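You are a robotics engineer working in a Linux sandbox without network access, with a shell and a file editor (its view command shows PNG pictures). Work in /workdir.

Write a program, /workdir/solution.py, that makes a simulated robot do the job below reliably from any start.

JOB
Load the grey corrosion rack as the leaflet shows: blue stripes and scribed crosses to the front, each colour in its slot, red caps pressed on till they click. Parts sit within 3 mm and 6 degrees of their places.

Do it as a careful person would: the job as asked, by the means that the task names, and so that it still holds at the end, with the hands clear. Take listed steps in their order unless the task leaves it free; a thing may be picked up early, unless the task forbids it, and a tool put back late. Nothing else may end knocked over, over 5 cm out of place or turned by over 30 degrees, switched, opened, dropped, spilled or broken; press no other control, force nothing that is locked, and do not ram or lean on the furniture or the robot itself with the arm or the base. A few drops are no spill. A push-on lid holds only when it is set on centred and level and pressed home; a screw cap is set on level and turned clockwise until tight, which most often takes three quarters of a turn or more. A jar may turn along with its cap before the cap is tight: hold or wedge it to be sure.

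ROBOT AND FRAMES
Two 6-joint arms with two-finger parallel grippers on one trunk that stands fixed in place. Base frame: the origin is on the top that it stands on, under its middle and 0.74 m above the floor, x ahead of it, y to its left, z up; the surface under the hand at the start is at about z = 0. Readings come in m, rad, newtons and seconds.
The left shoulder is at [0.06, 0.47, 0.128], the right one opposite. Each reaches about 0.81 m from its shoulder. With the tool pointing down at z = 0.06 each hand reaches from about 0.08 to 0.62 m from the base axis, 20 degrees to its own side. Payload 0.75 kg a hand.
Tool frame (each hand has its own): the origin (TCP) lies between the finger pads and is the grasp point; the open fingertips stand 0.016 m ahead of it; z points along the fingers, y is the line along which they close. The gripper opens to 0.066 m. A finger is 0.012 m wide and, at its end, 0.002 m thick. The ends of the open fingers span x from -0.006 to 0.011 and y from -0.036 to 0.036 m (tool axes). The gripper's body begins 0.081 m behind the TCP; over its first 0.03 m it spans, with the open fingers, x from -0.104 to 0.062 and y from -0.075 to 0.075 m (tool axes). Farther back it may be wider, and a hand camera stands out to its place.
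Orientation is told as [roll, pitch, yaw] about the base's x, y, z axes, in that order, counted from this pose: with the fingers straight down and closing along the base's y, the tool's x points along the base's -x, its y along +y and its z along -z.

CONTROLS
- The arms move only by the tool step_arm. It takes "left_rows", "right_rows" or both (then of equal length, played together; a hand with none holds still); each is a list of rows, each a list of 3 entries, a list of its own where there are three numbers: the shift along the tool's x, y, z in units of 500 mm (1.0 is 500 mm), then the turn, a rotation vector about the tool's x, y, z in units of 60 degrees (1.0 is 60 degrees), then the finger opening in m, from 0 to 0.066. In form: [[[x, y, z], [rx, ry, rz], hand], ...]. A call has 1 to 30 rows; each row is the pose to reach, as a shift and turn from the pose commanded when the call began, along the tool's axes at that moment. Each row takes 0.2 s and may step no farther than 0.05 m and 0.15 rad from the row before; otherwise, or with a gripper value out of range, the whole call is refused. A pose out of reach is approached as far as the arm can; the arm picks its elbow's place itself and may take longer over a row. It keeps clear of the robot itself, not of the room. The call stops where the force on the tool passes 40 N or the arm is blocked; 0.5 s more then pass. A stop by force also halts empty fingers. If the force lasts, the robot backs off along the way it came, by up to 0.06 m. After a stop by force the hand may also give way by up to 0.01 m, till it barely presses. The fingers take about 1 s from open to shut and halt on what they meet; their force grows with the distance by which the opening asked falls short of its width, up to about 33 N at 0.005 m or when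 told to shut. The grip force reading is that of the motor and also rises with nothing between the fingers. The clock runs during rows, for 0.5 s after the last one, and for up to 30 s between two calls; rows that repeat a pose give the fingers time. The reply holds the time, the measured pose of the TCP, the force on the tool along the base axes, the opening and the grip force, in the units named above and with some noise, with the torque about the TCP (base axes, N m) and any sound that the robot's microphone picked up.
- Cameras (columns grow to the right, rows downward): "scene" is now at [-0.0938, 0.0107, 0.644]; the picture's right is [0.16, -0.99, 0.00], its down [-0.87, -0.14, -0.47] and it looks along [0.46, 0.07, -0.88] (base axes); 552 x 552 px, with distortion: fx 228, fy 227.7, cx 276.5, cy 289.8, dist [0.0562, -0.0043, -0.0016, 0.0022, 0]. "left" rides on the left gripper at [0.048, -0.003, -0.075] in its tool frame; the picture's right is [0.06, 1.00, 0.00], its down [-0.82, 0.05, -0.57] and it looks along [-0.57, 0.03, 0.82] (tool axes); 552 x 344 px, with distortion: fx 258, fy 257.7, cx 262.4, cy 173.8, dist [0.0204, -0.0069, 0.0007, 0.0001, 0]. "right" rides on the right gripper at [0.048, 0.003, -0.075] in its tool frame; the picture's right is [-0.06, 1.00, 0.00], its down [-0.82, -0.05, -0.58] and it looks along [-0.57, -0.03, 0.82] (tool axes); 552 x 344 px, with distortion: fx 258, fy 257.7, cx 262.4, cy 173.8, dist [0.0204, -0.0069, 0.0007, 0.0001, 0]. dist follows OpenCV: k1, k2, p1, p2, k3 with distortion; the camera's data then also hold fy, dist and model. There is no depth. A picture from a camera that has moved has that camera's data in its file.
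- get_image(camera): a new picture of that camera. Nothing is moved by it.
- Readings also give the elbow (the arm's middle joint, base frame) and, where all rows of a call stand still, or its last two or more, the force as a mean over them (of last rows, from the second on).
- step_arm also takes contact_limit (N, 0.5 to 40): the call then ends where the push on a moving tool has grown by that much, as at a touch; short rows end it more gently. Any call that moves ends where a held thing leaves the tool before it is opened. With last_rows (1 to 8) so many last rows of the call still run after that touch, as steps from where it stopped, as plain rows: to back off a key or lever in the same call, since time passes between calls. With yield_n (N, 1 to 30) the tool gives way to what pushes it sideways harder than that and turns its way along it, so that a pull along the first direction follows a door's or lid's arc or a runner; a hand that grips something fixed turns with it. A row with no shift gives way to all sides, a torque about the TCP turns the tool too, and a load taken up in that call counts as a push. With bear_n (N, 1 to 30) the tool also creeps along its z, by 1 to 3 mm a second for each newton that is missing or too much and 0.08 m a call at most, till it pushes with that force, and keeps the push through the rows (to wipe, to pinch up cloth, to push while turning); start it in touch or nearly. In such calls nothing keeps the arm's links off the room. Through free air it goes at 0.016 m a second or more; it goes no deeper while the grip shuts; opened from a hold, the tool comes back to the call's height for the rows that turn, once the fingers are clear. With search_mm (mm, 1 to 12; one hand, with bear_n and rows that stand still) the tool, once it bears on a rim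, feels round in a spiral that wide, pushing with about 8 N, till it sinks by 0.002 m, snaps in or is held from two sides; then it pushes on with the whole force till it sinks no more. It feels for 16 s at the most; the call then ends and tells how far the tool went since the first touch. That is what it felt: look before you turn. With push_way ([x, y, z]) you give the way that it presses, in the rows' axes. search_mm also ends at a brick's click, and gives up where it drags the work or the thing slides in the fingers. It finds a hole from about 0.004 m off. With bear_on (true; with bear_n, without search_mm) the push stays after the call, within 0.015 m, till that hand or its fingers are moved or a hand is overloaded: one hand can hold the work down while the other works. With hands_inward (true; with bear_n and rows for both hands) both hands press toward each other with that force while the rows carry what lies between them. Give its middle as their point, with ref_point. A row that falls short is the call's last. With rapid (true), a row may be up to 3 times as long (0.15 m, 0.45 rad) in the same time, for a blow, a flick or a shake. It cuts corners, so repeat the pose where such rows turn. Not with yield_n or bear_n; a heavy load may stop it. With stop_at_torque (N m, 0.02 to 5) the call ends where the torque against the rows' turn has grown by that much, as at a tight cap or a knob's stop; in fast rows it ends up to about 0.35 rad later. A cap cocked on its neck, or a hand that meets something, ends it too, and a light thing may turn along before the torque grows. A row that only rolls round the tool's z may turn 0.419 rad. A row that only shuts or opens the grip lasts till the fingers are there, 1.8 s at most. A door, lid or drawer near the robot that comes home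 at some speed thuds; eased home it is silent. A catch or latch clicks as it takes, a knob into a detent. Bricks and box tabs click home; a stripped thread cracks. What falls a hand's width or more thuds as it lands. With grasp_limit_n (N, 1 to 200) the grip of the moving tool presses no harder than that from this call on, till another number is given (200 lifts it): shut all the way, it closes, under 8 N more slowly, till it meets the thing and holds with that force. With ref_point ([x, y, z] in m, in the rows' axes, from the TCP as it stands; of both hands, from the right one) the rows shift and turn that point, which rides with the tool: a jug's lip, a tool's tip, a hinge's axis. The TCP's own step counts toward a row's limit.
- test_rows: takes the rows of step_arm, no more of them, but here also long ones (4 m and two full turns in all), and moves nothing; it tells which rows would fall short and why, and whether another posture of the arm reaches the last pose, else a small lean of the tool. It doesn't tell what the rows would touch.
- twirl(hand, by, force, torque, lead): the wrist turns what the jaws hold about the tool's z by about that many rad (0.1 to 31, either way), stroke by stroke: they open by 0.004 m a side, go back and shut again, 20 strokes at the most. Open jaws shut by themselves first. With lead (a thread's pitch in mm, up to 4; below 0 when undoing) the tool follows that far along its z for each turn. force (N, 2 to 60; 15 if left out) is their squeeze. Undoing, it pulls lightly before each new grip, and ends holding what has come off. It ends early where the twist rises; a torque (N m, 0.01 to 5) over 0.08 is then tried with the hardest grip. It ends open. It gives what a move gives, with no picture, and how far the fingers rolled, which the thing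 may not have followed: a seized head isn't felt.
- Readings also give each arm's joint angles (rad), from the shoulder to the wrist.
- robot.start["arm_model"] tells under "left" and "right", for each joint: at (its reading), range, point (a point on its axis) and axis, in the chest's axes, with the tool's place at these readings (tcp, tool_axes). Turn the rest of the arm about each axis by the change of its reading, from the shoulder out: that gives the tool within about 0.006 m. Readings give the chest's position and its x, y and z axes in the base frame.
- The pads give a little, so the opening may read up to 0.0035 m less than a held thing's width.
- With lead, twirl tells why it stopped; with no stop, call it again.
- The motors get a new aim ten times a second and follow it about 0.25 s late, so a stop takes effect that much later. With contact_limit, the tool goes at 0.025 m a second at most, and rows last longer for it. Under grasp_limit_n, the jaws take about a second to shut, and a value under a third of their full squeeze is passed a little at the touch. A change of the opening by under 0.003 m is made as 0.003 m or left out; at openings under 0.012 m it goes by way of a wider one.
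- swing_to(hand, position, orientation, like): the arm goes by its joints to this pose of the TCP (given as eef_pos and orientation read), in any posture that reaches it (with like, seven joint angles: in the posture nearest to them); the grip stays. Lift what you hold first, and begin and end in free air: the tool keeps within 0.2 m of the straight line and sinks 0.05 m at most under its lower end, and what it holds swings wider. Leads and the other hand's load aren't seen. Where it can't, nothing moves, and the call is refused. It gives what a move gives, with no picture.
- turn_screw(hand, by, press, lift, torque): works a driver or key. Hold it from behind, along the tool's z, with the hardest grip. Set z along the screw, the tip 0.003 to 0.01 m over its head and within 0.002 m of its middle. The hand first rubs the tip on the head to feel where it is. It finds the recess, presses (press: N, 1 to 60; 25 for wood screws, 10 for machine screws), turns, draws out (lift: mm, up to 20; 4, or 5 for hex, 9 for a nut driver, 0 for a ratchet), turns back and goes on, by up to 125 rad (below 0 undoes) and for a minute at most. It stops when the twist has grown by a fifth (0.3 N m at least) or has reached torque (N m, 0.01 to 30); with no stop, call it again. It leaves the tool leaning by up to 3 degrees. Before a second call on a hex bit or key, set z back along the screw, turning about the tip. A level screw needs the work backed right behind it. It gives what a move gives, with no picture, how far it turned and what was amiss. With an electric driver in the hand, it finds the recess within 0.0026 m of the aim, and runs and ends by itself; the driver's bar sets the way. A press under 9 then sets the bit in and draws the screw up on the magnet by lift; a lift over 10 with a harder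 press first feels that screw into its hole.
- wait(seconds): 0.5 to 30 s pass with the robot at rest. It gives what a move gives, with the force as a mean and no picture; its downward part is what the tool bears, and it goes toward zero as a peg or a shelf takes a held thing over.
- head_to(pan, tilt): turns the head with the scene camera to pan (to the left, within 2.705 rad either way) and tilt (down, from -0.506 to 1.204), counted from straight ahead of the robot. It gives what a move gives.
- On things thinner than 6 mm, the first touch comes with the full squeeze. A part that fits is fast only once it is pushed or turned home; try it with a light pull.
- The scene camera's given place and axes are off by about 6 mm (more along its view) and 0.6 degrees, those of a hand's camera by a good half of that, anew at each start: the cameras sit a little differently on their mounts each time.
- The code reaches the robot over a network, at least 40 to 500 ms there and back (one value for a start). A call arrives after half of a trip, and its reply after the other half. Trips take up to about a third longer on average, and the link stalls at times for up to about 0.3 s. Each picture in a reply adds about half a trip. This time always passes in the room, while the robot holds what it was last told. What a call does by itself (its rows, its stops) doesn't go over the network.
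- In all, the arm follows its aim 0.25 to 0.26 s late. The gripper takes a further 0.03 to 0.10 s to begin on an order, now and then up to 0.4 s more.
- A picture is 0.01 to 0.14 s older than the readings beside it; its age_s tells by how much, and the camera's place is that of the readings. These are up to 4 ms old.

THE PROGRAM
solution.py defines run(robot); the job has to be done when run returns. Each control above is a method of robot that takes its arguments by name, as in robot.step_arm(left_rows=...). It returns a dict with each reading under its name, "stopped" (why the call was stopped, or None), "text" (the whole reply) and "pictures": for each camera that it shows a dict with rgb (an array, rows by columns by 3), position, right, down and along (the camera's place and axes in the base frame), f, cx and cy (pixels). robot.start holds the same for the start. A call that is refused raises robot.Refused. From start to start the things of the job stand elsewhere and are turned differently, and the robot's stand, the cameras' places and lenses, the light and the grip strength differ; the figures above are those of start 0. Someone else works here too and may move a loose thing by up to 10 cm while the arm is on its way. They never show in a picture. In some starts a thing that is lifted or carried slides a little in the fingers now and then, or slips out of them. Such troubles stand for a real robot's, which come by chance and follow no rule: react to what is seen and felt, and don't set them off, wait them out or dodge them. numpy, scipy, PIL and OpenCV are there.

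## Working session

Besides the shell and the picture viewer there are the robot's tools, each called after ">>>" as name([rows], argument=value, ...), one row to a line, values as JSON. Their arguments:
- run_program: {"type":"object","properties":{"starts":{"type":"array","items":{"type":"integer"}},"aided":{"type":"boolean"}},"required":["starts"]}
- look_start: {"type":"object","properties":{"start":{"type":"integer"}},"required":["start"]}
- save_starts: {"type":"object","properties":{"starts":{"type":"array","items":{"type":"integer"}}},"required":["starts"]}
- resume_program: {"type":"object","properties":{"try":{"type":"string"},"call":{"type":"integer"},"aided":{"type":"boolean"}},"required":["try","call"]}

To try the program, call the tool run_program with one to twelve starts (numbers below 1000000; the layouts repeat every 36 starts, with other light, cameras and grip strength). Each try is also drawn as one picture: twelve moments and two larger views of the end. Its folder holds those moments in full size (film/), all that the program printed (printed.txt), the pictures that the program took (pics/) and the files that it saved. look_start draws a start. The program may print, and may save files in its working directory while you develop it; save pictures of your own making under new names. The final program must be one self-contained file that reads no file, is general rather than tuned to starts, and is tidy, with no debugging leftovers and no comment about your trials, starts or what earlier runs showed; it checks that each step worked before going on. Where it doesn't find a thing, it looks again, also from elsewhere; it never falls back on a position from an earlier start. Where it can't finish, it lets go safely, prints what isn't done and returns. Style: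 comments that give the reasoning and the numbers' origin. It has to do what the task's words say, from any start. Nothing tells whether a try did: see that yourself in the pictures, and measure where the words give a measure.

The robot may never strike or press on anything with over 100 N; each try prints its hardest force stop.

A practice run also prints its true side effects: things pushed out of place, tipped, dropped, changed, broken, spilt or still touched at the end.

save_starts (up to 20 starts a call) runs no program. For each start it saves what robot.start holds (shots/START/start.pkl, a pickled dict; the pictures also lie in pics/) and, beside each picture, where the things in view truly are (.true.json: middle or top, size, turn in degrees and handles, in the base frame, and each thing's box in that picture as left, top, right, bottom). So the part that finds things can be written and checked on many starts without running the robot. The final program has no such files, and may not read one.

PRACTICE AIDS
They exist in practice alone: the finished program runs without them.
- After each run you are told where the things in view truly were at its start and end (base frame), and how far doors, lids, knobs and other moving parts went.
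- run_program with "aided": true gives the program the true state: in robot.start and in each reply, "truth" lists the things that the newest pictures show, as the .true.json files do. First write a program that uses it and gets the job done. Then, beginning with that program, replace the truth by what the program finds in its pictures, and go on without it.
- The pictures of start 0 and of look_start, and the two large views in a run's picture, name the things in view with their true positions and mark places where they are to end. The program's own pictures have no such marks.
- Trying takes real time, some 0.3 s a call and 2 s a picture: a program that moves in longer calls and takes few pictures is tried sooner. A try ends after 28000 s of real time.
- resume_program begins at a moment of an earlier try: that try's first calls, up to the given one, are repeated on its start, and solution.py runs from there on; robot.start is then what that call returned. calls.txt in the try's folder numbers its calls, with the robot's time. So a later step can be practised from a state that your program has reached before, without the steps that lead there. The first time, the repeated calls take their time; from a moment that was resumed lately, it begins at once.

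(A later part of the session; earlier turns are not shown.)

```bash
cd /workdir && cat src/p5_find.py src/p6_plan.py
```

```text
from p4_vision import *


# ----------------------------------------------------------------------------------------------
# Finding things in one picture
# ----------------------------------------------------------------------------------------------

TABLE_LOW, TABLE_HIGH = np.array([-0.1, -0.7]), np.array([0.85, 0.7])     # the part that is searched
ON_LEVEL = (0.02, 0.02, 0.3 * MM, 0.002, 0.002, 0.3)       # free to slide and turn, but resting


def on_table(points):
    return ((points[..., :2] > TABLE_LOW) & (points[..., :2] < TABLE_HIGH)).all(-1)


def support(things, point):
    """The flat thing under this point (None for the table), and the height of its top."""
    for thing in things:
        top = {RACK: RACK_TOP, TRAY: TRAY_TOP}.get(thing.kind)
        if top and np.all(np.abs(apply(inv(thing.T), point)[:2]) < thing.shape.boxes[0][1, :2]):
            return thing, top * MM
    return None, 0.0


def group_of(thing, things):
    """The thing, with those that sit in it so snugly that their edges show its place too."""
    snug = {STAND: PANEL, RACK: BAR}.get(thing.kind)
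    return [thing] + [t for t in things if t.carrier is thing and t.seat and t.kind is snug]


def blobs(view, mask, kind):
    """Middles of the patches in the mask that could be a thing of this kind, largest first."""
    joined = cv2.morphologyEx((mask & view.free).astype(np.uint8), cv2.MORPH_CLOSE, np.ones((3, 3)))
    _, _, stats, centres = cv2.connectedComponentsWithStats(joined)
    height = apply(kind.rests[0], kind.shape.middle)[2]
    sides = np.sort(np.ptp(kind.shape.corners, axis=0))
    found = []
    for area, uv in zip(stats[1:, cv2.CC_STAT_AREA], centres[1:]):
        point = view.on_level(uv, height)[0]
        scale = view.focal[0] / ((point - view.eye) @ view.T[:3, 2])
        if on_table(point) and 0.08 < area / (sides[1] * sides[2] * scale ** 2) < 5:
            found.append((area, tuple(uv)))
    return [np.array(uv) for _, uv in sorted(found, reverse=True)]


def coverage(view, thing, others):
    """How much of the thing's outline in the picture is filled with its colour."""
    if thing.colour is None:
        return 0.5
    points = np.vstack([apply(thing.T, hull.mean(0) + share * (hull - hull.mean(0)))
                        for hull in thing.shape.hulls for share in (0.2, 0.45, 0.7)])
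    shown = view.sees(view.project(points))
    for other in others + view.limbs:
        if other is not thing and other is not thing.carrier:
            back = inv(other.T)
            shown &= ~other.shape.hides(apply(back, points), apply(back, view.eye))
    return view.lookup(view.colours[thing.colour], view.project(points))[shown].sum() / (shown.sum() + 1)


def recognise(view, thing, things, uv, reach):
    """Try each way in which the thing can rest near this pixel; keep the best, return its score."""
    kind, group = thing.kind, group_of(thing, things)
    others = [t for t in things if t is not thing]
    step, results = (10 if kind.shape.radius > 0.1 else 20) * DEG, []
    for rest in kind.rests:
        middle = apply(rest, kind.shape.middle)
        carrier, level = support(others, view.on_level(uv, middle[2] + 0.01)[0])
        if kind in (RACK, TRAY, STAND, LEAFLET):
            carrier, level = None, 0.0
        point = view.on_level(uv, middle[2] + level)[0]
        upright, trials = kind.turned and abs(rest[2, 2]) > 0.9, []
        for yaw in [0] if upright else np.arange(-kind.swivel * DEG, kind.swivel * DEG, step):
            thing.put(at(*point, yaw) @ at(*-middle) @ rest, carrier)
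            trials.append((search(view, group, others, reach), thing.T))
        for _, T in sorted(trials, key=lambda trial: -trial[0])[:4]:
            thing.put(T, carrier)
            search(view, group, others, reach / 3, [0] if upright else np.linspace(-step, step, 5) / 2)
            score = fit([view], group, others, at(*thing.middle), ON_LEVEL)[0] / 2
            score += view.best_shift(group, others, 1)[0]
            # From afar, a standing funnel looks much like one that lies a little farther off.
            results.append((score * (1.15 if upright and kind is FUNNEL else 1), thing.T, carrier))
    score, T, carrier = max(results, key=lambda result: result[0])
    thing.put(T, carrier)
    return score


def discover(view, thing, things, mask, tries=3):
    """Look for the thing at the largest patches of the mask."""
    results = []
    for uv in blobs(view, mask, thing.kind)[:tries]:
        score = recognise(view, thing, things, uv, max(0.6 * thing.shape.radius, 0.012))
        results.append((score, thing.T, thing.carrier))
    if not results:
        return 0.0
    score, T, carrier = max(results, key=lambda result: result[0])
    thing.put(T, carrier)
    return score


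def sample(view, image, thing, points, others):
    """Mean of the image at those points of the thing (mm) that show; nan if too few do."""
    points = apply(thing.T, np.array(points) * MM)
    uv = view.project(points)
    shown = view.sees(uv)
    for other in others:
        back = inv(other.T)
        shown &= ~other.shape.hides(apply(back, points), apply(back, view.eye))
    return view.lookup(image, uv)[shown].mean(0) if shown.mean() > 0.3 else np.nan


def read_stripe(view, bar, others):
    """Turn the bar's frame so that the blue stripe is at its front. The stripe is 1.5 mm thick
    and reaches the top, so from behind it still shows as a blue line."""
    blue = cv2.dilate(view.colours["blue"], np.ones((3, 3)))
    front, back = (np.nanmax([0] + [sample(view, blue, bar, [(x, y, z) for y in range(-100, 101, 5)], others)
                                    for z in (13, 22)]) for x in (-16, 16))
    if back > front:
        bar.T = bar.T @ at(0.8 * MM, yaw=np.pi)
    return abs(front - back) > 0.15


def read_panel(view, panel, others):
    """Read the panel's colour, and turn its frame so that the cross is at its front. The cross
    spans 36 mm about a point 45 mm up; it is the only thing on a panel that has much blue in it."""
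    x = np.sign(apply(inv(panel.T), view.eye)[0])
    plain = [(x, y, z) for y, z in product((-4, 0, 4), (60, 65, 70))]
    plain += [(x, y, z) for y, z in product((-20, -16, 16, 20), (42, 45, 48))]
    cross = [(x, s * d, 45 + d) for s, d in product((1, -1), range(-14, 15, 2))]
    shares = [sample(view, view.colours[name], panel, plain, others) for name in PANEL_COLOURS]
    blue = cv2.dilate(view.rgb[..., 2], np.ones((3, 3)))
    contrast = sample(view, blue, panel, cross, others) / sample(view, blue, panel, plain, others)
    face_on = abs(unit(view.eye - panel.middle) @ panel.T[:3, 0])
    if not (np.max(shares) > 0.4 and contrast > 0 and face_on > 0.25):
        return False
    panel.colour = PANEL_COLOURS[np.argmax(shares)]
    if (contrast > 1.25) != (x < 0):
        panel.T = panel.T @ at(yaw=np.pi)
    return True
from p5_find import *


# ----------------------------------------------------------------------------------------------
# Planning: grasps, postures and ways that keep clear of everything
# ----------------------------------------------------------------------------------------------

# Least room kept round the fingers and round the rest of the arm in slow, straight moves, and
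# round everything on the way between places. The arm follows a straight line to about 1.5 mm.
FINGER_ROOM, BODY_ROOM, TRAVEL_ROOM = 1.5 * MM, 4 * MM, 18 * MM
APPROACH = 0.06         # the open hand comes and goes this far along its own axis
HOVER = 0.022           # a part is measured this far above the mouth of its seat
CEILING = 0.36          # high enough to carry anything over the loaded rack
CAMERA = np.array([0.048, 0, -0.075])
SIGHT = np.array([-np.sin(20 * DEG), 0, np.cos(20 * DEG)])     # the fingers hide least this way

# How a kind is held: its width, the squeeze (N), its mass (kg), the points of it that may lie
# between the pads (y, z), how far beyond the TCP, the hand's slant against its axis (degrees),
# and the room on each side of it for the open fingers. Earlier choices are preferred.
Grip = namedtuple("Grip", "width force mass points depths slants plays")
GRIPS = {
    ROD: Grip(12, 25, 0.03, [(0, 64), (0, 52)], [4, 12], [0, 15, 30, 45, 60, 75, 90], [9, 4]),
    CAP: Grip(15, 16, 0.0, [(0, 11)], [7, 10, 13], [0, 15, 30, 45, 60, 75, 90], [7, 3.5]),
    TUBE: Grip(24, 20, 0.02, [(0, 80), (0, 60)], [4, 8], [0, 15, 30, 45, 60, 75, 90], [9, 4]),
    FUNNEL: Grip(54, 12, 0.0, [(0, 67)], [2], [0, 15, 30, 45, 60, 75], [6]),
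    BAR: Grip(31, 33, 0.17, [(0, 13), (30, 13), (-30, 13)], [6, 10], [0, 10, 20, 30, 40], [9, 4]),
    PANEL: Grip(2, 33, 0.02, [(0, 62), (12, 62), (-12, 62)], [4, 10], [0, 10, 20, 30, 40, 50], [13, 7]),
}

Grasp = namedtuple("Grasp", "cost local opening")           # local: the thing in the tool frame
Station = namedtuple("Station", "cost q place")             # where the fingers close or open
Plan = namedtuple("Plan", "cost arm thing grasp pick seat put")


class Room:
    """The things as obstacles, as they stand at this moment."""

    def __init__(self, things, floor=0.0):
        self.things, self.floor = things, floor
        self.backs = [inv(thing.T) for thing in things]
        corners = [apply(thing.T, thing.shape.corners) for thing in things]
        self.low = np.array([c.min(0) - thing.doubt for c, thing in zip(corners, things)])
        self.high = np.array([c.max(0) + thing.doubt for c, thing in zip(corners, things)])

    def gap(self, points, most):
        """The least distance of the points from anything, if under `most`."""
        least = min(most, points[:, 2].min() - self.floor)
        low, high = self.low - most, self.high + most
        for k in np.flatnonzero(((low < points.max(0)) & (high > points.min(0))).all(1)):
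            near, thing = points[((points > low[k]) & (points < high[k])).all(1)], self.things[k]
            if len(near):
                least = min(least, thing.shape.distance(apply(self.backs[k], near)).min() - thing.doubt)
        return least

    def spare(self, arm, q, opening, most, held=None):
        """How much more than the least room the arm has at q; below 0 if too little."""
        parts = arm_parts(arm, q, opening)[:4]
        if held:
            parts.append((held.kind, parts[2][1] @ held.local))
        for (kind, T), room in zip(parts, (FINGER_ROOM, FINGER_ROOM, BODY_ROOM, BODY_ROOM, 0)):
            most = self.gap(apply(T, kind.skin), most + room) - room
            if most < 0:
                break
        return most

    def allows(self, arm, a, b):
        """Is the straight way in joint space free? It is tried about every 4 cm."""
        count = int(np.abs(b - a) @ (0.6, 0.6, 0.45, 0.2, 0.25, 0.15) / 0.04) + 3
        return all(self.spare(arm, q, arm.gap, TRAVEL_ROOM, arm.held) > TRAVEL_ROOM - 1e-6
                   for q in np.linspace(a, b, count)[1:-1])

    def hidden(self, points, eye):
        return np.any([thing.shape.hides(apply(back, points), apply(back, eye))
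                       for thing, back in zip(self.things, self.backs)], 0)


def strain(q):
    """Cost of a posture: a stretched or folded elbow and a straight wrist make fine moves hard."""
    if q[2] < 0.55 or abs(q[4]) < 0.2:
        return np.inf
    over = np.array([(1.0 - q[2]) / 0.3, (q[2] - 2.6) / 0.15, (0.45 - abs(q[4])) / 0.15,
                     (q[4] - 2.0) / 0.15]).clip(0)
    return over @ over + 0.15 * q[3] ** 2 + 0.05 * q[5] ** 2 + 1.0 * (q[4] < 0)


def ladder(arm, q):
    """Postures that lead straight up from q, drawing in where the arm would be stretched."""
    T, rungs = arm.true_pose(q), [q]
    while T[2, 3] < CEILING:
        wrist = apply(T, (0, 0, -WRIST_TO_TCP)) - shoulder(arm.hand) + UP * 0.025
        beyond = np.hypot(*wrist[:2]) - np.sqrt(max(0.592 ** 2 - wrist[2] ** 2, 0))
        T = shifted(T, UP * 0.025 - np.clip(beyond, 0, 0.03) * unit(wrist * (1, 1, 0)))
        found = [n for n in arm.solutions(T, 0.03) if np.abs(n - rungs[-1]).max() < 0.5]
        if not found or abs(found[0][4]) < 0.12:
            break
        rungs.append(found[0])
    return rungs


def crossing(arm, start, goal, room):
    """Postures that lead up from the start, across as low as is free, and down to the goal."""
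    ends = []
    for rungs in (ladder(arm, start), ladder(arm, goal)):
        spare = np.array([room.spare(arm, q, arm.gap, TRAVEL_ROOM, arm.held) for q in rungs])
        # Going up may start in a tight place, but must not make it tighter.
        usable = np.minimum.accumulate(spare) > min(spare[0], 0) - 1 * MM
        ends.append([rungs[:k + 1] for k in np.flatnonzero(usable & (spare > TRAVEL_ROOM - 1e-6))])
    for up, down in sorted(product(*ends), key=lambda pair: len(pair[0]) + len(pair[1])):
        if room.allows(arm, up[-1], down[-1]):
            return up[1:] + down[::-1]
    return None


def route(arm, goal, room):
    """A free way to the goal; if need be, the hand turns at a place high before its shoulder."""
    corners = crossing(arm, arm.q, goal, room)
    for turn in (0.4, -0.2, 0.9):
        if corners is None:
            way = -turn * SIDE[arm.hand]
            via = arm.solutions(tool_pose(apply(at(*shoulder(arm.hand), way), (0.3, 0, 0.22)), way, 0.6))[0]
            first = crossing(arm, arm.q, np.r_[via[:5], arm.q[5]], room)
            second = first and crossing(arm, np.r_[via[:5], goal[5]], goal, room)
            if second and room.allows(arm, first[-1], np.r_[via[:5], goal[5]]):
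                corners = first + [np.r_[via[:5], goal[5]]] + second
    return corners


def viewpoints(arm, point, distances, tilts, spins=(0,)):
    """Postures from which the hand's camera looks at the point, each with the camera's place."""
    ahead = heading(point - shoulder(arm.hand))
    for distance, tilt, turn, spin in product(distances, tilts, range(-180, 180, 30), spins):
        R = tool_pose(point, ahead + turn * DEG, tilt * DEG, spin * DEG)[:3, :3]
        eye = point - distance * R @ SIGHT
        for q in arm.solutions(pose(R, eye - R @ CAMERA)):
            if strain(q) < 2 and q[4] > 0 and abs(q[3]) < 1.6:
                yield q, eye


def grasps(thing):
    """All ways to hold the thing, with a cost for slant and for the later choices."""
    grip, found = GRIPS[thing.kind], []
    numbered = map(enumerate, (grip.points, grip.depths, grip.plays))
    for ((a, (y, z)), (b, depth), (c, play)), slant, spin in product(product(*numbered), grip.slants, (0, np.pi)):
        for yaw in [0] if thing.kind.turned else [np.pi / 2, -np.pi / 2][:1 + (slant > 0)]:
            tool = tool_pose((0, y * MM, z * MM), yaw, slant * DEG, spin)
            found.append(Grasp((slant / 40) ** 2 + 0.4 * (spin * slant > 0) + 1.5 * (a > 0) + 0.4 * b + 1.0 * c,
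                               at(PAD_MIDDLE_X, 0, depth * MM) @ inv(tool), (grip.width + 2 * play) * MM))
    return found


def turns(kind, base, place):
    """The place, with a round thing turned in all ways that leave the fingers closing level."""
    if not kind.turned:
        return [place]
    upright = abs((base @ place.local)[2, 2]) > 0.9
    return [place._replace(local=place.local @ at(yaw=a * DEG)) for a in range(0, 360, 15 if upright else 180)]


def way_out(T, depth):
    """The direction in which a thing at T comes free."""
    return T[:3, 2] if depth else UP


def stations(arm, grasp, base, places):
    found, back = [], inv(grasp.local)
    for place in places:
        tool = base @ place.local @ back
        if tool[2, 2] < 0.1:
            found += [Station(strain(q) + place.cost, q, place) for q in arm.solutions(tool)]
    return sorted((s for s in found if s.cost < np.inf), key=lambda s: s.cost)


def tightness(arm, grasp, base, station, room):
    """Cost for the lack of room at a station and on the straight ways into and out of it."""
    T = base @ station.place.local
    tool, spare = T @ inv(grasp.local), 8 * MM
    out = way_out(T, station.place.depth) * (station.place.depth + HOVER)
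    for step, shares in ((-APPROACH * tool[:3, 2], (0, 0.15, 0.35, 0.65, 1)), (out, (0.3, 0.65, 1))):
        q = station.q
        for share in shares:
            found = [n for n in arm.solutions(shifted(tool, share * step), 0.05)
                     if np.abs(n - q).max() < 0.6 and n[2] > 0.45 and abs(n[4]) > 0.15]
            if not found:
                return np.inf
            q = found[0]
            spare = room.spare(arm, q, grasp.opening, spare)
            if spare < 0:
                return np.inf
    return 2.5 * (1 - spare / (8 * MM)) ** 2


def best_station(arm, grasp, base, options, room, limit):
    best = None
    for station in options:
        if station.cost >= limit:
            break
        cost = station.cost + tightness(arm, grasp, base, station, room)
        if cost < limit:
            best, limit = station._replace(cost=cost), cost
    return best


def plan_move(arms, thing, seat, obstacles, limit, source=None):
    """The cheapest way under `limit` to bring the thing to the seat, or None. It is taken from the
    seat `source` if that is given, else from where it is, which may be in a hand."""
    room = Room([t for t in obstacles if t is not thing])
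    holder = None if source else next((arm for arm in arms if arm.held is thing), None)
    start = source.pose() if source else thing.T
    depth = (source or thing.seat).home.depth if source or thing.seat else 0.0
    here = turns(thing.kind, start, Place(STANDING, depth))
    base = seat.pose(STANDING)
    there = [place for entry in seat.entries for place in turns(thing.kind, base, entry)]
    choices = [Grasp(0.0, thing.local, holder.release)] if holder else grasps(thing)
    best = None
    for grasp, arm in product(sorted(choices, key=lambda g: g.cost), [holder] if holder else arms):
        if grasp.cost >= limit:
            break
        ends = [(base, there)] + [(start, here)] * (not holder)
        options = []
        for T, places in ends:
            options.append(stations(arm, grasp, T, places))
            if not options[-1]:
                break
        if not options[-1] or not fits_hand(thing, grasp):
            continue
        cost, chosen = grasp.cost + sum(o[0].cost for o in options), []
        for (T, _), option in zip(ends, options):
            cost -= option[0].cost
            chosen.append(best_station(arm, grasp, T, option, room, limit - cost))
            if not chosen[-1]:
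                break
            cost += chosen[-1].cost
        else:
            best, limit = Plan(cost, arm, thing, grasp, None if holder else chosen[1], seat, chosen[0]), cost
    return best


def fits_hand(thing, grasp):
    return thing.shape.distance(apply(inv(grasp.local), HAND.skin)).min() > BODY_ROOM
```

```bash
cd /workdir && cat src/p7_bench.py
```

```text
from p6_plan import *


# ----------------------------------------------------------------------------------------------
# The bench: what is known of it, and how the robot looks at it and moves over it
# ----------------------------------------------------------------------------------------------

FOUND = 0.45            # share of a model's edge points that must lie on edges in the picture
SCENE_DOUBT = 8 * MM    # the scene camera has 3 mm a pixel, and is corrected on the rack alone
# Expected size of the errors of an arm: joint offsets, flex, camera mount, base.
ERROR_SPREAD = np.r_[[0.03] * 6, np.array([1, 1, 2, 10, 10, 1]) * 1e-3, [3 * MM] * 3, [0.006] * 3, [1 * MM] * 3]


def spread(shift, turn):
    return np.r_[np.broadcast_to(shift, 3) * MM, np.broadcast_to(turn, 3) * DEG]


class Bench:
    def __init__(self, robot):
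        self.robot = robot
        self.arms = [Arm(robot, hand) for hand in SIDE]
        self.things, self.mounts = [], Thing(MOUNTS, STANDING)
        self.floor = 0.12       # till the parts have been found, keep above the tallest
        self.scene_error = np.zeros(6)
        self.table_colour = {}
        self.sources = []       # the seats in which the parts come

    def all(self, kind):
        return [thing for thing in self.things if thing.kind is kind]

    def other(self, arm):
        return self.arms[arm is self.arms[0]]

    def resting(self):
        return [t for t in self.things if not isinstance(t.carrier, Arm)]

    def obstacles(self):
        return self.resting() + [self.mounts]

    # ---- moving ------------------------------------------------------------------------------

    def room(self, arm, *others):
        """What the arm has to keep clear of, with the other arm also in these postures."""
        other = self.other(arm)
        limbs = [part for q in (other.q, *others) for part in body(other, q)]
        return Room(self.obstacles() + limbs + [other.held] * bool(other.held), self.floor)

    def travel(self, arm, goal):
        if np.abs(goal - arm.q).max() > 0.02:
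            corners = route(arm, goal, self.room(arm))
            if corners is None:
                raise Trouble(f"the {arm.hand} arm has no free way")
            arm.glide(corners)

    def park(self, *arms):
        """Out of the scene camera's view of the things, and above them all."""
        for arm in arms or sorted(self.arms, key=lambda a: -a.T[1, 3] * SIDE[a.hand]):
            self.travel(arm, arm.solutions(tool_pose((0.25, 0.55 * SIDE[arm.hand], 0.28)))[0])

    def face(self, arm, points, distances, elevation, way=None, busy=(), stay=0.0):
        """Bring the hand's camera to where it sees the points, looking down at about that angle
        and towards the heading `way`. The other arm is going to be in the postures `busy`."""
        other = self.other(arm)
        middle, room = points.mean(0), self.room(arm, *ladder(other, other.q)[::-3], *busy)
        sight = Room([t for t in self.obstacles() if t.kind is not MOUNTS]
                     + [part for q in busy[-1:] or [None] for part in body(other, q)])
        options = [(strain(q) + 0.3 * np.abs(q - arm.q).sum(), q, eye)
                   for q, eye in viewpoints(arm, middle, distances, range(-10, 50, 12), (0, 60, -60))]
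        eye = apply(arm.T, CAMERA)
        if stay and angle(middle - eye, arm.T[:3, :3] @ SIGHT) < 0.25 and np.linalg.norm(middle - eye) < 1.2 * max(distances):
            options.append((-stay, arm.q, eye))
        ranked = []
        for cost, q, eye in options:
            cost += ((np.pi / 2 - angle(eye - middle, UP) - elevation * DEG) / 0.25) ** 2
            cost += 10 * np.linalg.norm(eye - middle)
            if way is not None:
                cost += 6 * (1 - np.cos(heading(middle - eye) - way))
            ranked.append((cost, q, eye))
        best, limit = None, np.inf
        for cost, q, eye in sorted(ranked, key=lambda option: option[0]):
            if cost >= limit:
                break
            if room.spare(arm, q, arm.gap, TRAVEL_ROOM + 5 * MM, arm.held) > TRAVEL_ROOM:
                cost += 10 * sight.hidden(points, eye).mean()
                best, limit = (q, cost) if cost < limit else (best, limit)
        if best is not None:
            self.travel(arm, best)
        return best is not None

    # ---- pictures ----------------------------------------------------------------------------

    def view(self, arm=None):
        """A picture from the arm's camera, or the scene camera, with the camera's true place."""
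        name = arm.hand if arm else "scene"
        view = View(self.robot.get_image(camera=name)["pictures"][name])
        limbs = [part for other in self.arms if other is not arm for part in body(other)]
        if arm:
            view.mount = inv(forward(arm.hand, arm.q)) @ view.T
            view.T = nudged(arm.T @ view.mount, arm.errors[12:18])
            view.mask_fingers(arm.T, arm.gap, 2)
            view.limbs = limbs
        else:
            view.T = nudged(view.T, self.scene_error)
            view.free = ~view.covered_by(limbs, 4)
        uv = np.mgrid[0:view.width:8, 0:view.height:8].reshape(2, -1).T
        x, y, _ = view.on_level(uv, 0).T
        bare = (view.sees(uv) & (0.1 < x) & (x < 0.7) & (np.abs(y) < 0.5)
                & ~view.lookup(view.covered_by(self.things + limbs, 6), uv))
        if bare.sum() > 60 or name not in self.table_colour:
            self.table_colour[name] = np.median(view.lookup(view.rgb, uv[bare] if bare.any() else uv), 0)
        view.set_colours(self.table_colour[name])
        return view

    def align(self, view, spread):
        """Correct the camera's place so that the rack shows where it is known to be."""
        T = self.rack.T
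        fit([view], group_of(self.rack, self.things), self.things, view.T, spread, (2, 1.5, 1.5))
        view.T = T @ inv(self.rack.T) @ view.T
        self.rack.T = T

    def confirm(self, views, thing, reach):
        """Find a resting thing within reach of where it is thought to be, or leave it there."""
        group, start = group_of(thing, self.things), thing.T
        shown = [sum(len(view.edges_of(t, self.things)[0]) for t in group) for view in views]
        view = views[np.argmax(shown)]
        if max(shown) < min(40, len(thing.shape.points)):
            return False
        if reach > 3 * MM:
            swivel = np.clip(reach / thing.shape.radius, 0, 0.3)
            round_thing = thing.kind.turned and abs(start[2, 2]) > 0.9
            search(view, group, self.things, reach, [0] if round_thing else np.linspace(-swivel, swivel, 7))
        share = fit(views, group, self.things, at(*thing.middle), ON_LEVEL)[0]
        if share < FOUND or coverage(view, thing, self.things) < 0.25:
            thing.T = start
            return False
        thing.doubt = 0.005 * np.linalg.norm(thing.middle - view.eye)
        return True

    # ---- calibration -------------------------------------------------------------------------

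    def calibration_postures(self, arm, count):
        """Views of the rack, each chosen to tell the most that the earlier ones have not told."""
        room, options = self.room(arm), []
        for q, _ in viewpoints(arm, self.rack.middle, (0.27, 0.33), (-20, 0, 20, 40), (0, 70, -70, 130, -130)):
            if room.spare(arm, q, WIDE_OPEN, 0.04) > 0.025:
                camera = lambda e: nudged(arm.true_pose(q, e) @ at(*CAMERA), e[12:18])
                rack = lambda e: camera(e * 0) @ inv(camera(e)) @ self.rack.T
                J = np.array([difference(self.rack.T, rack(e)) for e in np.diag(ERROR_SPREAD) * 1e-3]) * 1e3
                J /= spread(0.5, 0.15)
                options.append((q, J @ J.T))
        known, chosen = np.eye(len(ERROR_SPREAD)), []
        while options and len(chosen) < count:
            q, gain = options.pop(np.argmax([np.linalg.slogdet(known + gain)[1] for _, gain in options]))
            known += gain
            chosen.append(q)
        return sorted(chosen, key=lambda q: q[5])

    def adjust(self, sightings, start):
        """The arms' errors and the rack's place that explain all sightings of the rack best
        (Gauss-Newton in units of the expected sizes; a sighting that is far out counts less)."""
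        def unpack(x):
            return (start @ at(x[0] * 0.03, x[1] * 0.03, 0, x[2] * 0.05),
                    dict(zip(self.arms, x[3:].reshape(2, -1) * ERROR_SPREAD)))

        def misses(x):
            rack, errors = unpack(x)
            return np.concatenate([
                weight @ difference(nudged(arm.true_pose(q, errors[arm]) @ mount, errors[arm][12:18]) @ seen, rack)
                for arm, q, mount, seen, weight in sightings])

        x, trust = np.zeros(3 + 2 * len(ERROR_SPREAD)), 1.0
        for _ in range(4):
            miss = misses(x)
            J = np.array([misses(x + step) - miss for step in np.eye(len(x)) * 1e-4]).T / 1e-4
            step = np.linalg.solve((J.T * trust) @ J + np.eye(len(x)), -(J.T * trust) @ miss - x)
            x += step
            trust = np.repeat(1 / (1 + ((miss + J @ step).reshape(-1, 6) ** 2).mean(1) / 4), 6)
        self.rack.T, errors = unpack(x)
        for arm in self.arms:
            arm.errors = errors[arm]
            arm.read(arm.reply)
        return misses(x).reshape(-1, 6)

    def sighting(self, arm, q, view):
        """The rack's pose in the camera's frame, and the weights for it, or None."""
        rack, expected = self.rack, self.rack.T
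        view.T = nudged(arm.true_pose(q) @ view.mount, arm.errors[12:18])
        for yaw in (0, 4, -4, 8, -8):
            search(view, [rack], self.things, 0.06, np.array([yaw - 1, yaw + 1]) * DEG)
            share, information = fit([view], [rack], self.things, rack.T, spread(15, 4), (12, 9, 6, 4, 3, 2, 1.5, 1.5))
            seen, rack.T = inv(view.T) @ rack.T, expected
            if share > 0.65:
                # The model of the arm is itself good to about 0.25 mm and 0.06 degrees.
                error = np.linalg.inv(information + np.eye(6)) + np.diag(spread(0.25, 0.06) ** 2)
                return arm, q, view.mount, seen, np.linalg.cholesky(np.linalg.inv(error)).T
        return None

    def calibrate(self):
        """The joints read up to 3 degrees off, but in a way that a few constants describe. These
        follow from looking at the rack in several postures."""
        start, sightings = self.rack.T, []
        for arm in self.arms:
            pending, count = [], len(sightings)
            for q in self.calibration_postures(arm, 7):
                corners = route(arm, q, self.room(arm))
                if corners:
                    arm.glide(corners)
                    arm.relax()
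                    pending.append((arm.q, self.view(arm)))
            # Each sighting makes the others easier to find, so those that fail get a second turn.
            for _ in range(2):
                for q, view in list(pending):
                    found = self.sighting(arm, q, view)
                    if found:
                        sightings.append(found)
                        pending = [entry for entry in pending if entry[1] is not view]
                        if len(sightings) - count in (1, 3):
                            self.adjust(sightings, start)
            if len(sightings) - count < 4:
                raise Trouble(f"the {arm.hand} camera saw too little of the rack")
            self.adjust(sightings, start)
            self.park(arm)
        self.rack.doubt = 1 * MM

    # ---- finding everything ------------------------------------------------------------------

    def add(self, kind, seat=None):
        thing = Thing(kind, STANDING)
        if seat:
            thing.put(seat.pose(), seat.carrier, seat)
            self.sources.append(seat)
        thing.doubt = SCENE_DOUBT
        self.things.append(thing)
        return thing

    def pick_out(self, view, thing):
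        """Find the thing in a picture by its colour, leaving out what could be taken for it."""
        alike = {CAP: (CAP, FUNNEL, PANEL, LEAFLET), BAR: (BAR, LEAFLET, TRAY)}.get(thing.kind, (thing.kind,))
        known = [t for t in self.things if t is not thing and t.kind in alike and t.doubt < np.inf]
        mask = view.colours["bright" if thing.colour == "white" else thing.colour] > (0.3 if thing.kind is CAP else 0.5)
        return discover(view, thing, self.things, mask & ~view.covered_by(known + [self.mounts], 2))

    def find_rack(self, view):
        self.rack = self.add(RACK)
        if self.pick_out(view, self.rack) < 0.5:
            raise Trouble("the rack is not to be seen")
        # The leaflet stands behind the rack; its middle is about 0.27 m back and 0.14 m up.
        leaflet = self.add(LEAFLET)
        recognise(view, leaflet, self.things, view.project(apply(self.rack.T, (0.27, 0, 0.14)))[0], 0.16)
        self.rack.doubt = leaflet.doubt = 0.02

    def find_parts(self, view):
        self.tray = self.add(TRAY)
        scores = [self.pick_out(view, self.tray)]
        for kind, spots, rim in ((ROD, TRAY_RODS, 27.4), (TUBE, TRAY_TUBES, 24.6)):
            for xy in spots:
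                self.add(kind, socket(kind, self.tray, xy, TRAY_TOP, rim))
        self.stand = self.add(STAND)
        for xy in product(STAND_ROWS, SLOT_Y):
            self.add(PANEL, socket(PANEL, self.stand, xy, 13, 30))
        scores.append(self.pick_out(view, self.stand))
        for kind in (BAR, BAR, FUNNEL, FUNNEL, CAP, CAP):
            scores.append(self.pick_out(view, self.add(kind)))
        return scores

    def survey(self):
        for arm in self.arms:
            arm.anchor(arm.q)
        self.park()
        self.robot.head_to(pan=0.0, tilt=1.0)
        self.robot.wait(seconds=0.5)
        view = self.view()
        self.find_rack(view)
        seen, nominal = inv(view.T) @ self.rack.T, view.T
        self.calibrate()
        # Correct the scene camera by where the rack truly is (its errors: 6 mm and 0.6 degrees).
        true, self.rack.T = self.rack.T, view.T @ seen
        fit([view], [self.rack], self.things, view.T, spread(8, 0.8), (6, 4, 3, 2, 1.5, 1.5), true)
        view.T, self.rack.T = true @ inv(self.rack.T) @ view.T, true
        self.scene_error = difference(nominal, view.T)
        leaflet = self.all(LEAFLET)[0]
        if self.confirm([view], leaflet, 0.03):
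            leaflet.doubt = SCENE_DOUBT
        self.find_parts(view)
        self.floor = 0.0

    # ---- close looks -------------------------------------------------------------------------

    def update(self, view):
        """Improve the places of all things that show well in a close picture and need it."""
        for thing in self.resting():
            doubt = 0.005 * np.linalg.norm(thing.middle - view.eye)
            inside = view.sees(view.project(apply(thing.T, thing.shape.corners))).mean()
            if doubt < min(0.7 * thing.doubt, 2 * MM) and inside > 0.6 and thing.kind not in (PANEL, LEAFLET):
                self.recheck(view, thing)

    def recheck(self, view, thing):
        """Confirm a thing, and read from the picture what the scene camera could not tell."""
        reach = 2 * thing.doubt + 3 * MM
        if thing.kind is CAP and not thing.seat:
            before = thing.T, thing.carrier
            if recognise(view, thing, self.things, view.project(thing.middle)[0], reach) < 0.6:
                thing.put(*before)
                return False
        elif thing.seat:
            reach = 4 * MM
        if not self.confirm([view], thing, reach):
            return False
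        if thing.kind is BAR and not read_stripe(view, thing, self.things):
            thing.doubt = 3 * MM
            return False
        if thing.kind is STAND:
            panels = [t for t in self.things if t.carrier is thing]
            for panel in panels:
                panel.doubt = thing.doubt
            if not all([read_panel(view, p, self.things) for p in panels if p.colour == "panel"]):
                thing.doubt = 3 * MM
                return False
        return True

    def nearest_arm(self, point):
        return min(self.arms, key=lambda arm: np.linalg.norm(point - shoulder(arm.hand)) + 9 * bool(arm.held))

    def inspect(self, thing):
        """Look at the thing closely, from several sides if need be."""
        arm = self.nearest_arm(thing.middle)
        first = heading(thing.T[:3, 0] if thing.kind is STAND else thing.middle - shoulder(arm.hand))
        distance = 0.17 + 0.6 * thing.shape.radius
        tops = apply(thing.T, thing.shape.corners)
        for turn in (0, 1, -1):
            if not self.face(arm, tops + UP * (tops[:, 2].max() - tops[:, 2:] + 2 * MM), (distance, distance + 0.05),
                             50 if thing.kind is STAND else 60, first + turn):
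                continue
            view = self.view(arm)
            found = self.recheck(view, thing)
            self.update(view)
            if found:
                return True
        return False
```

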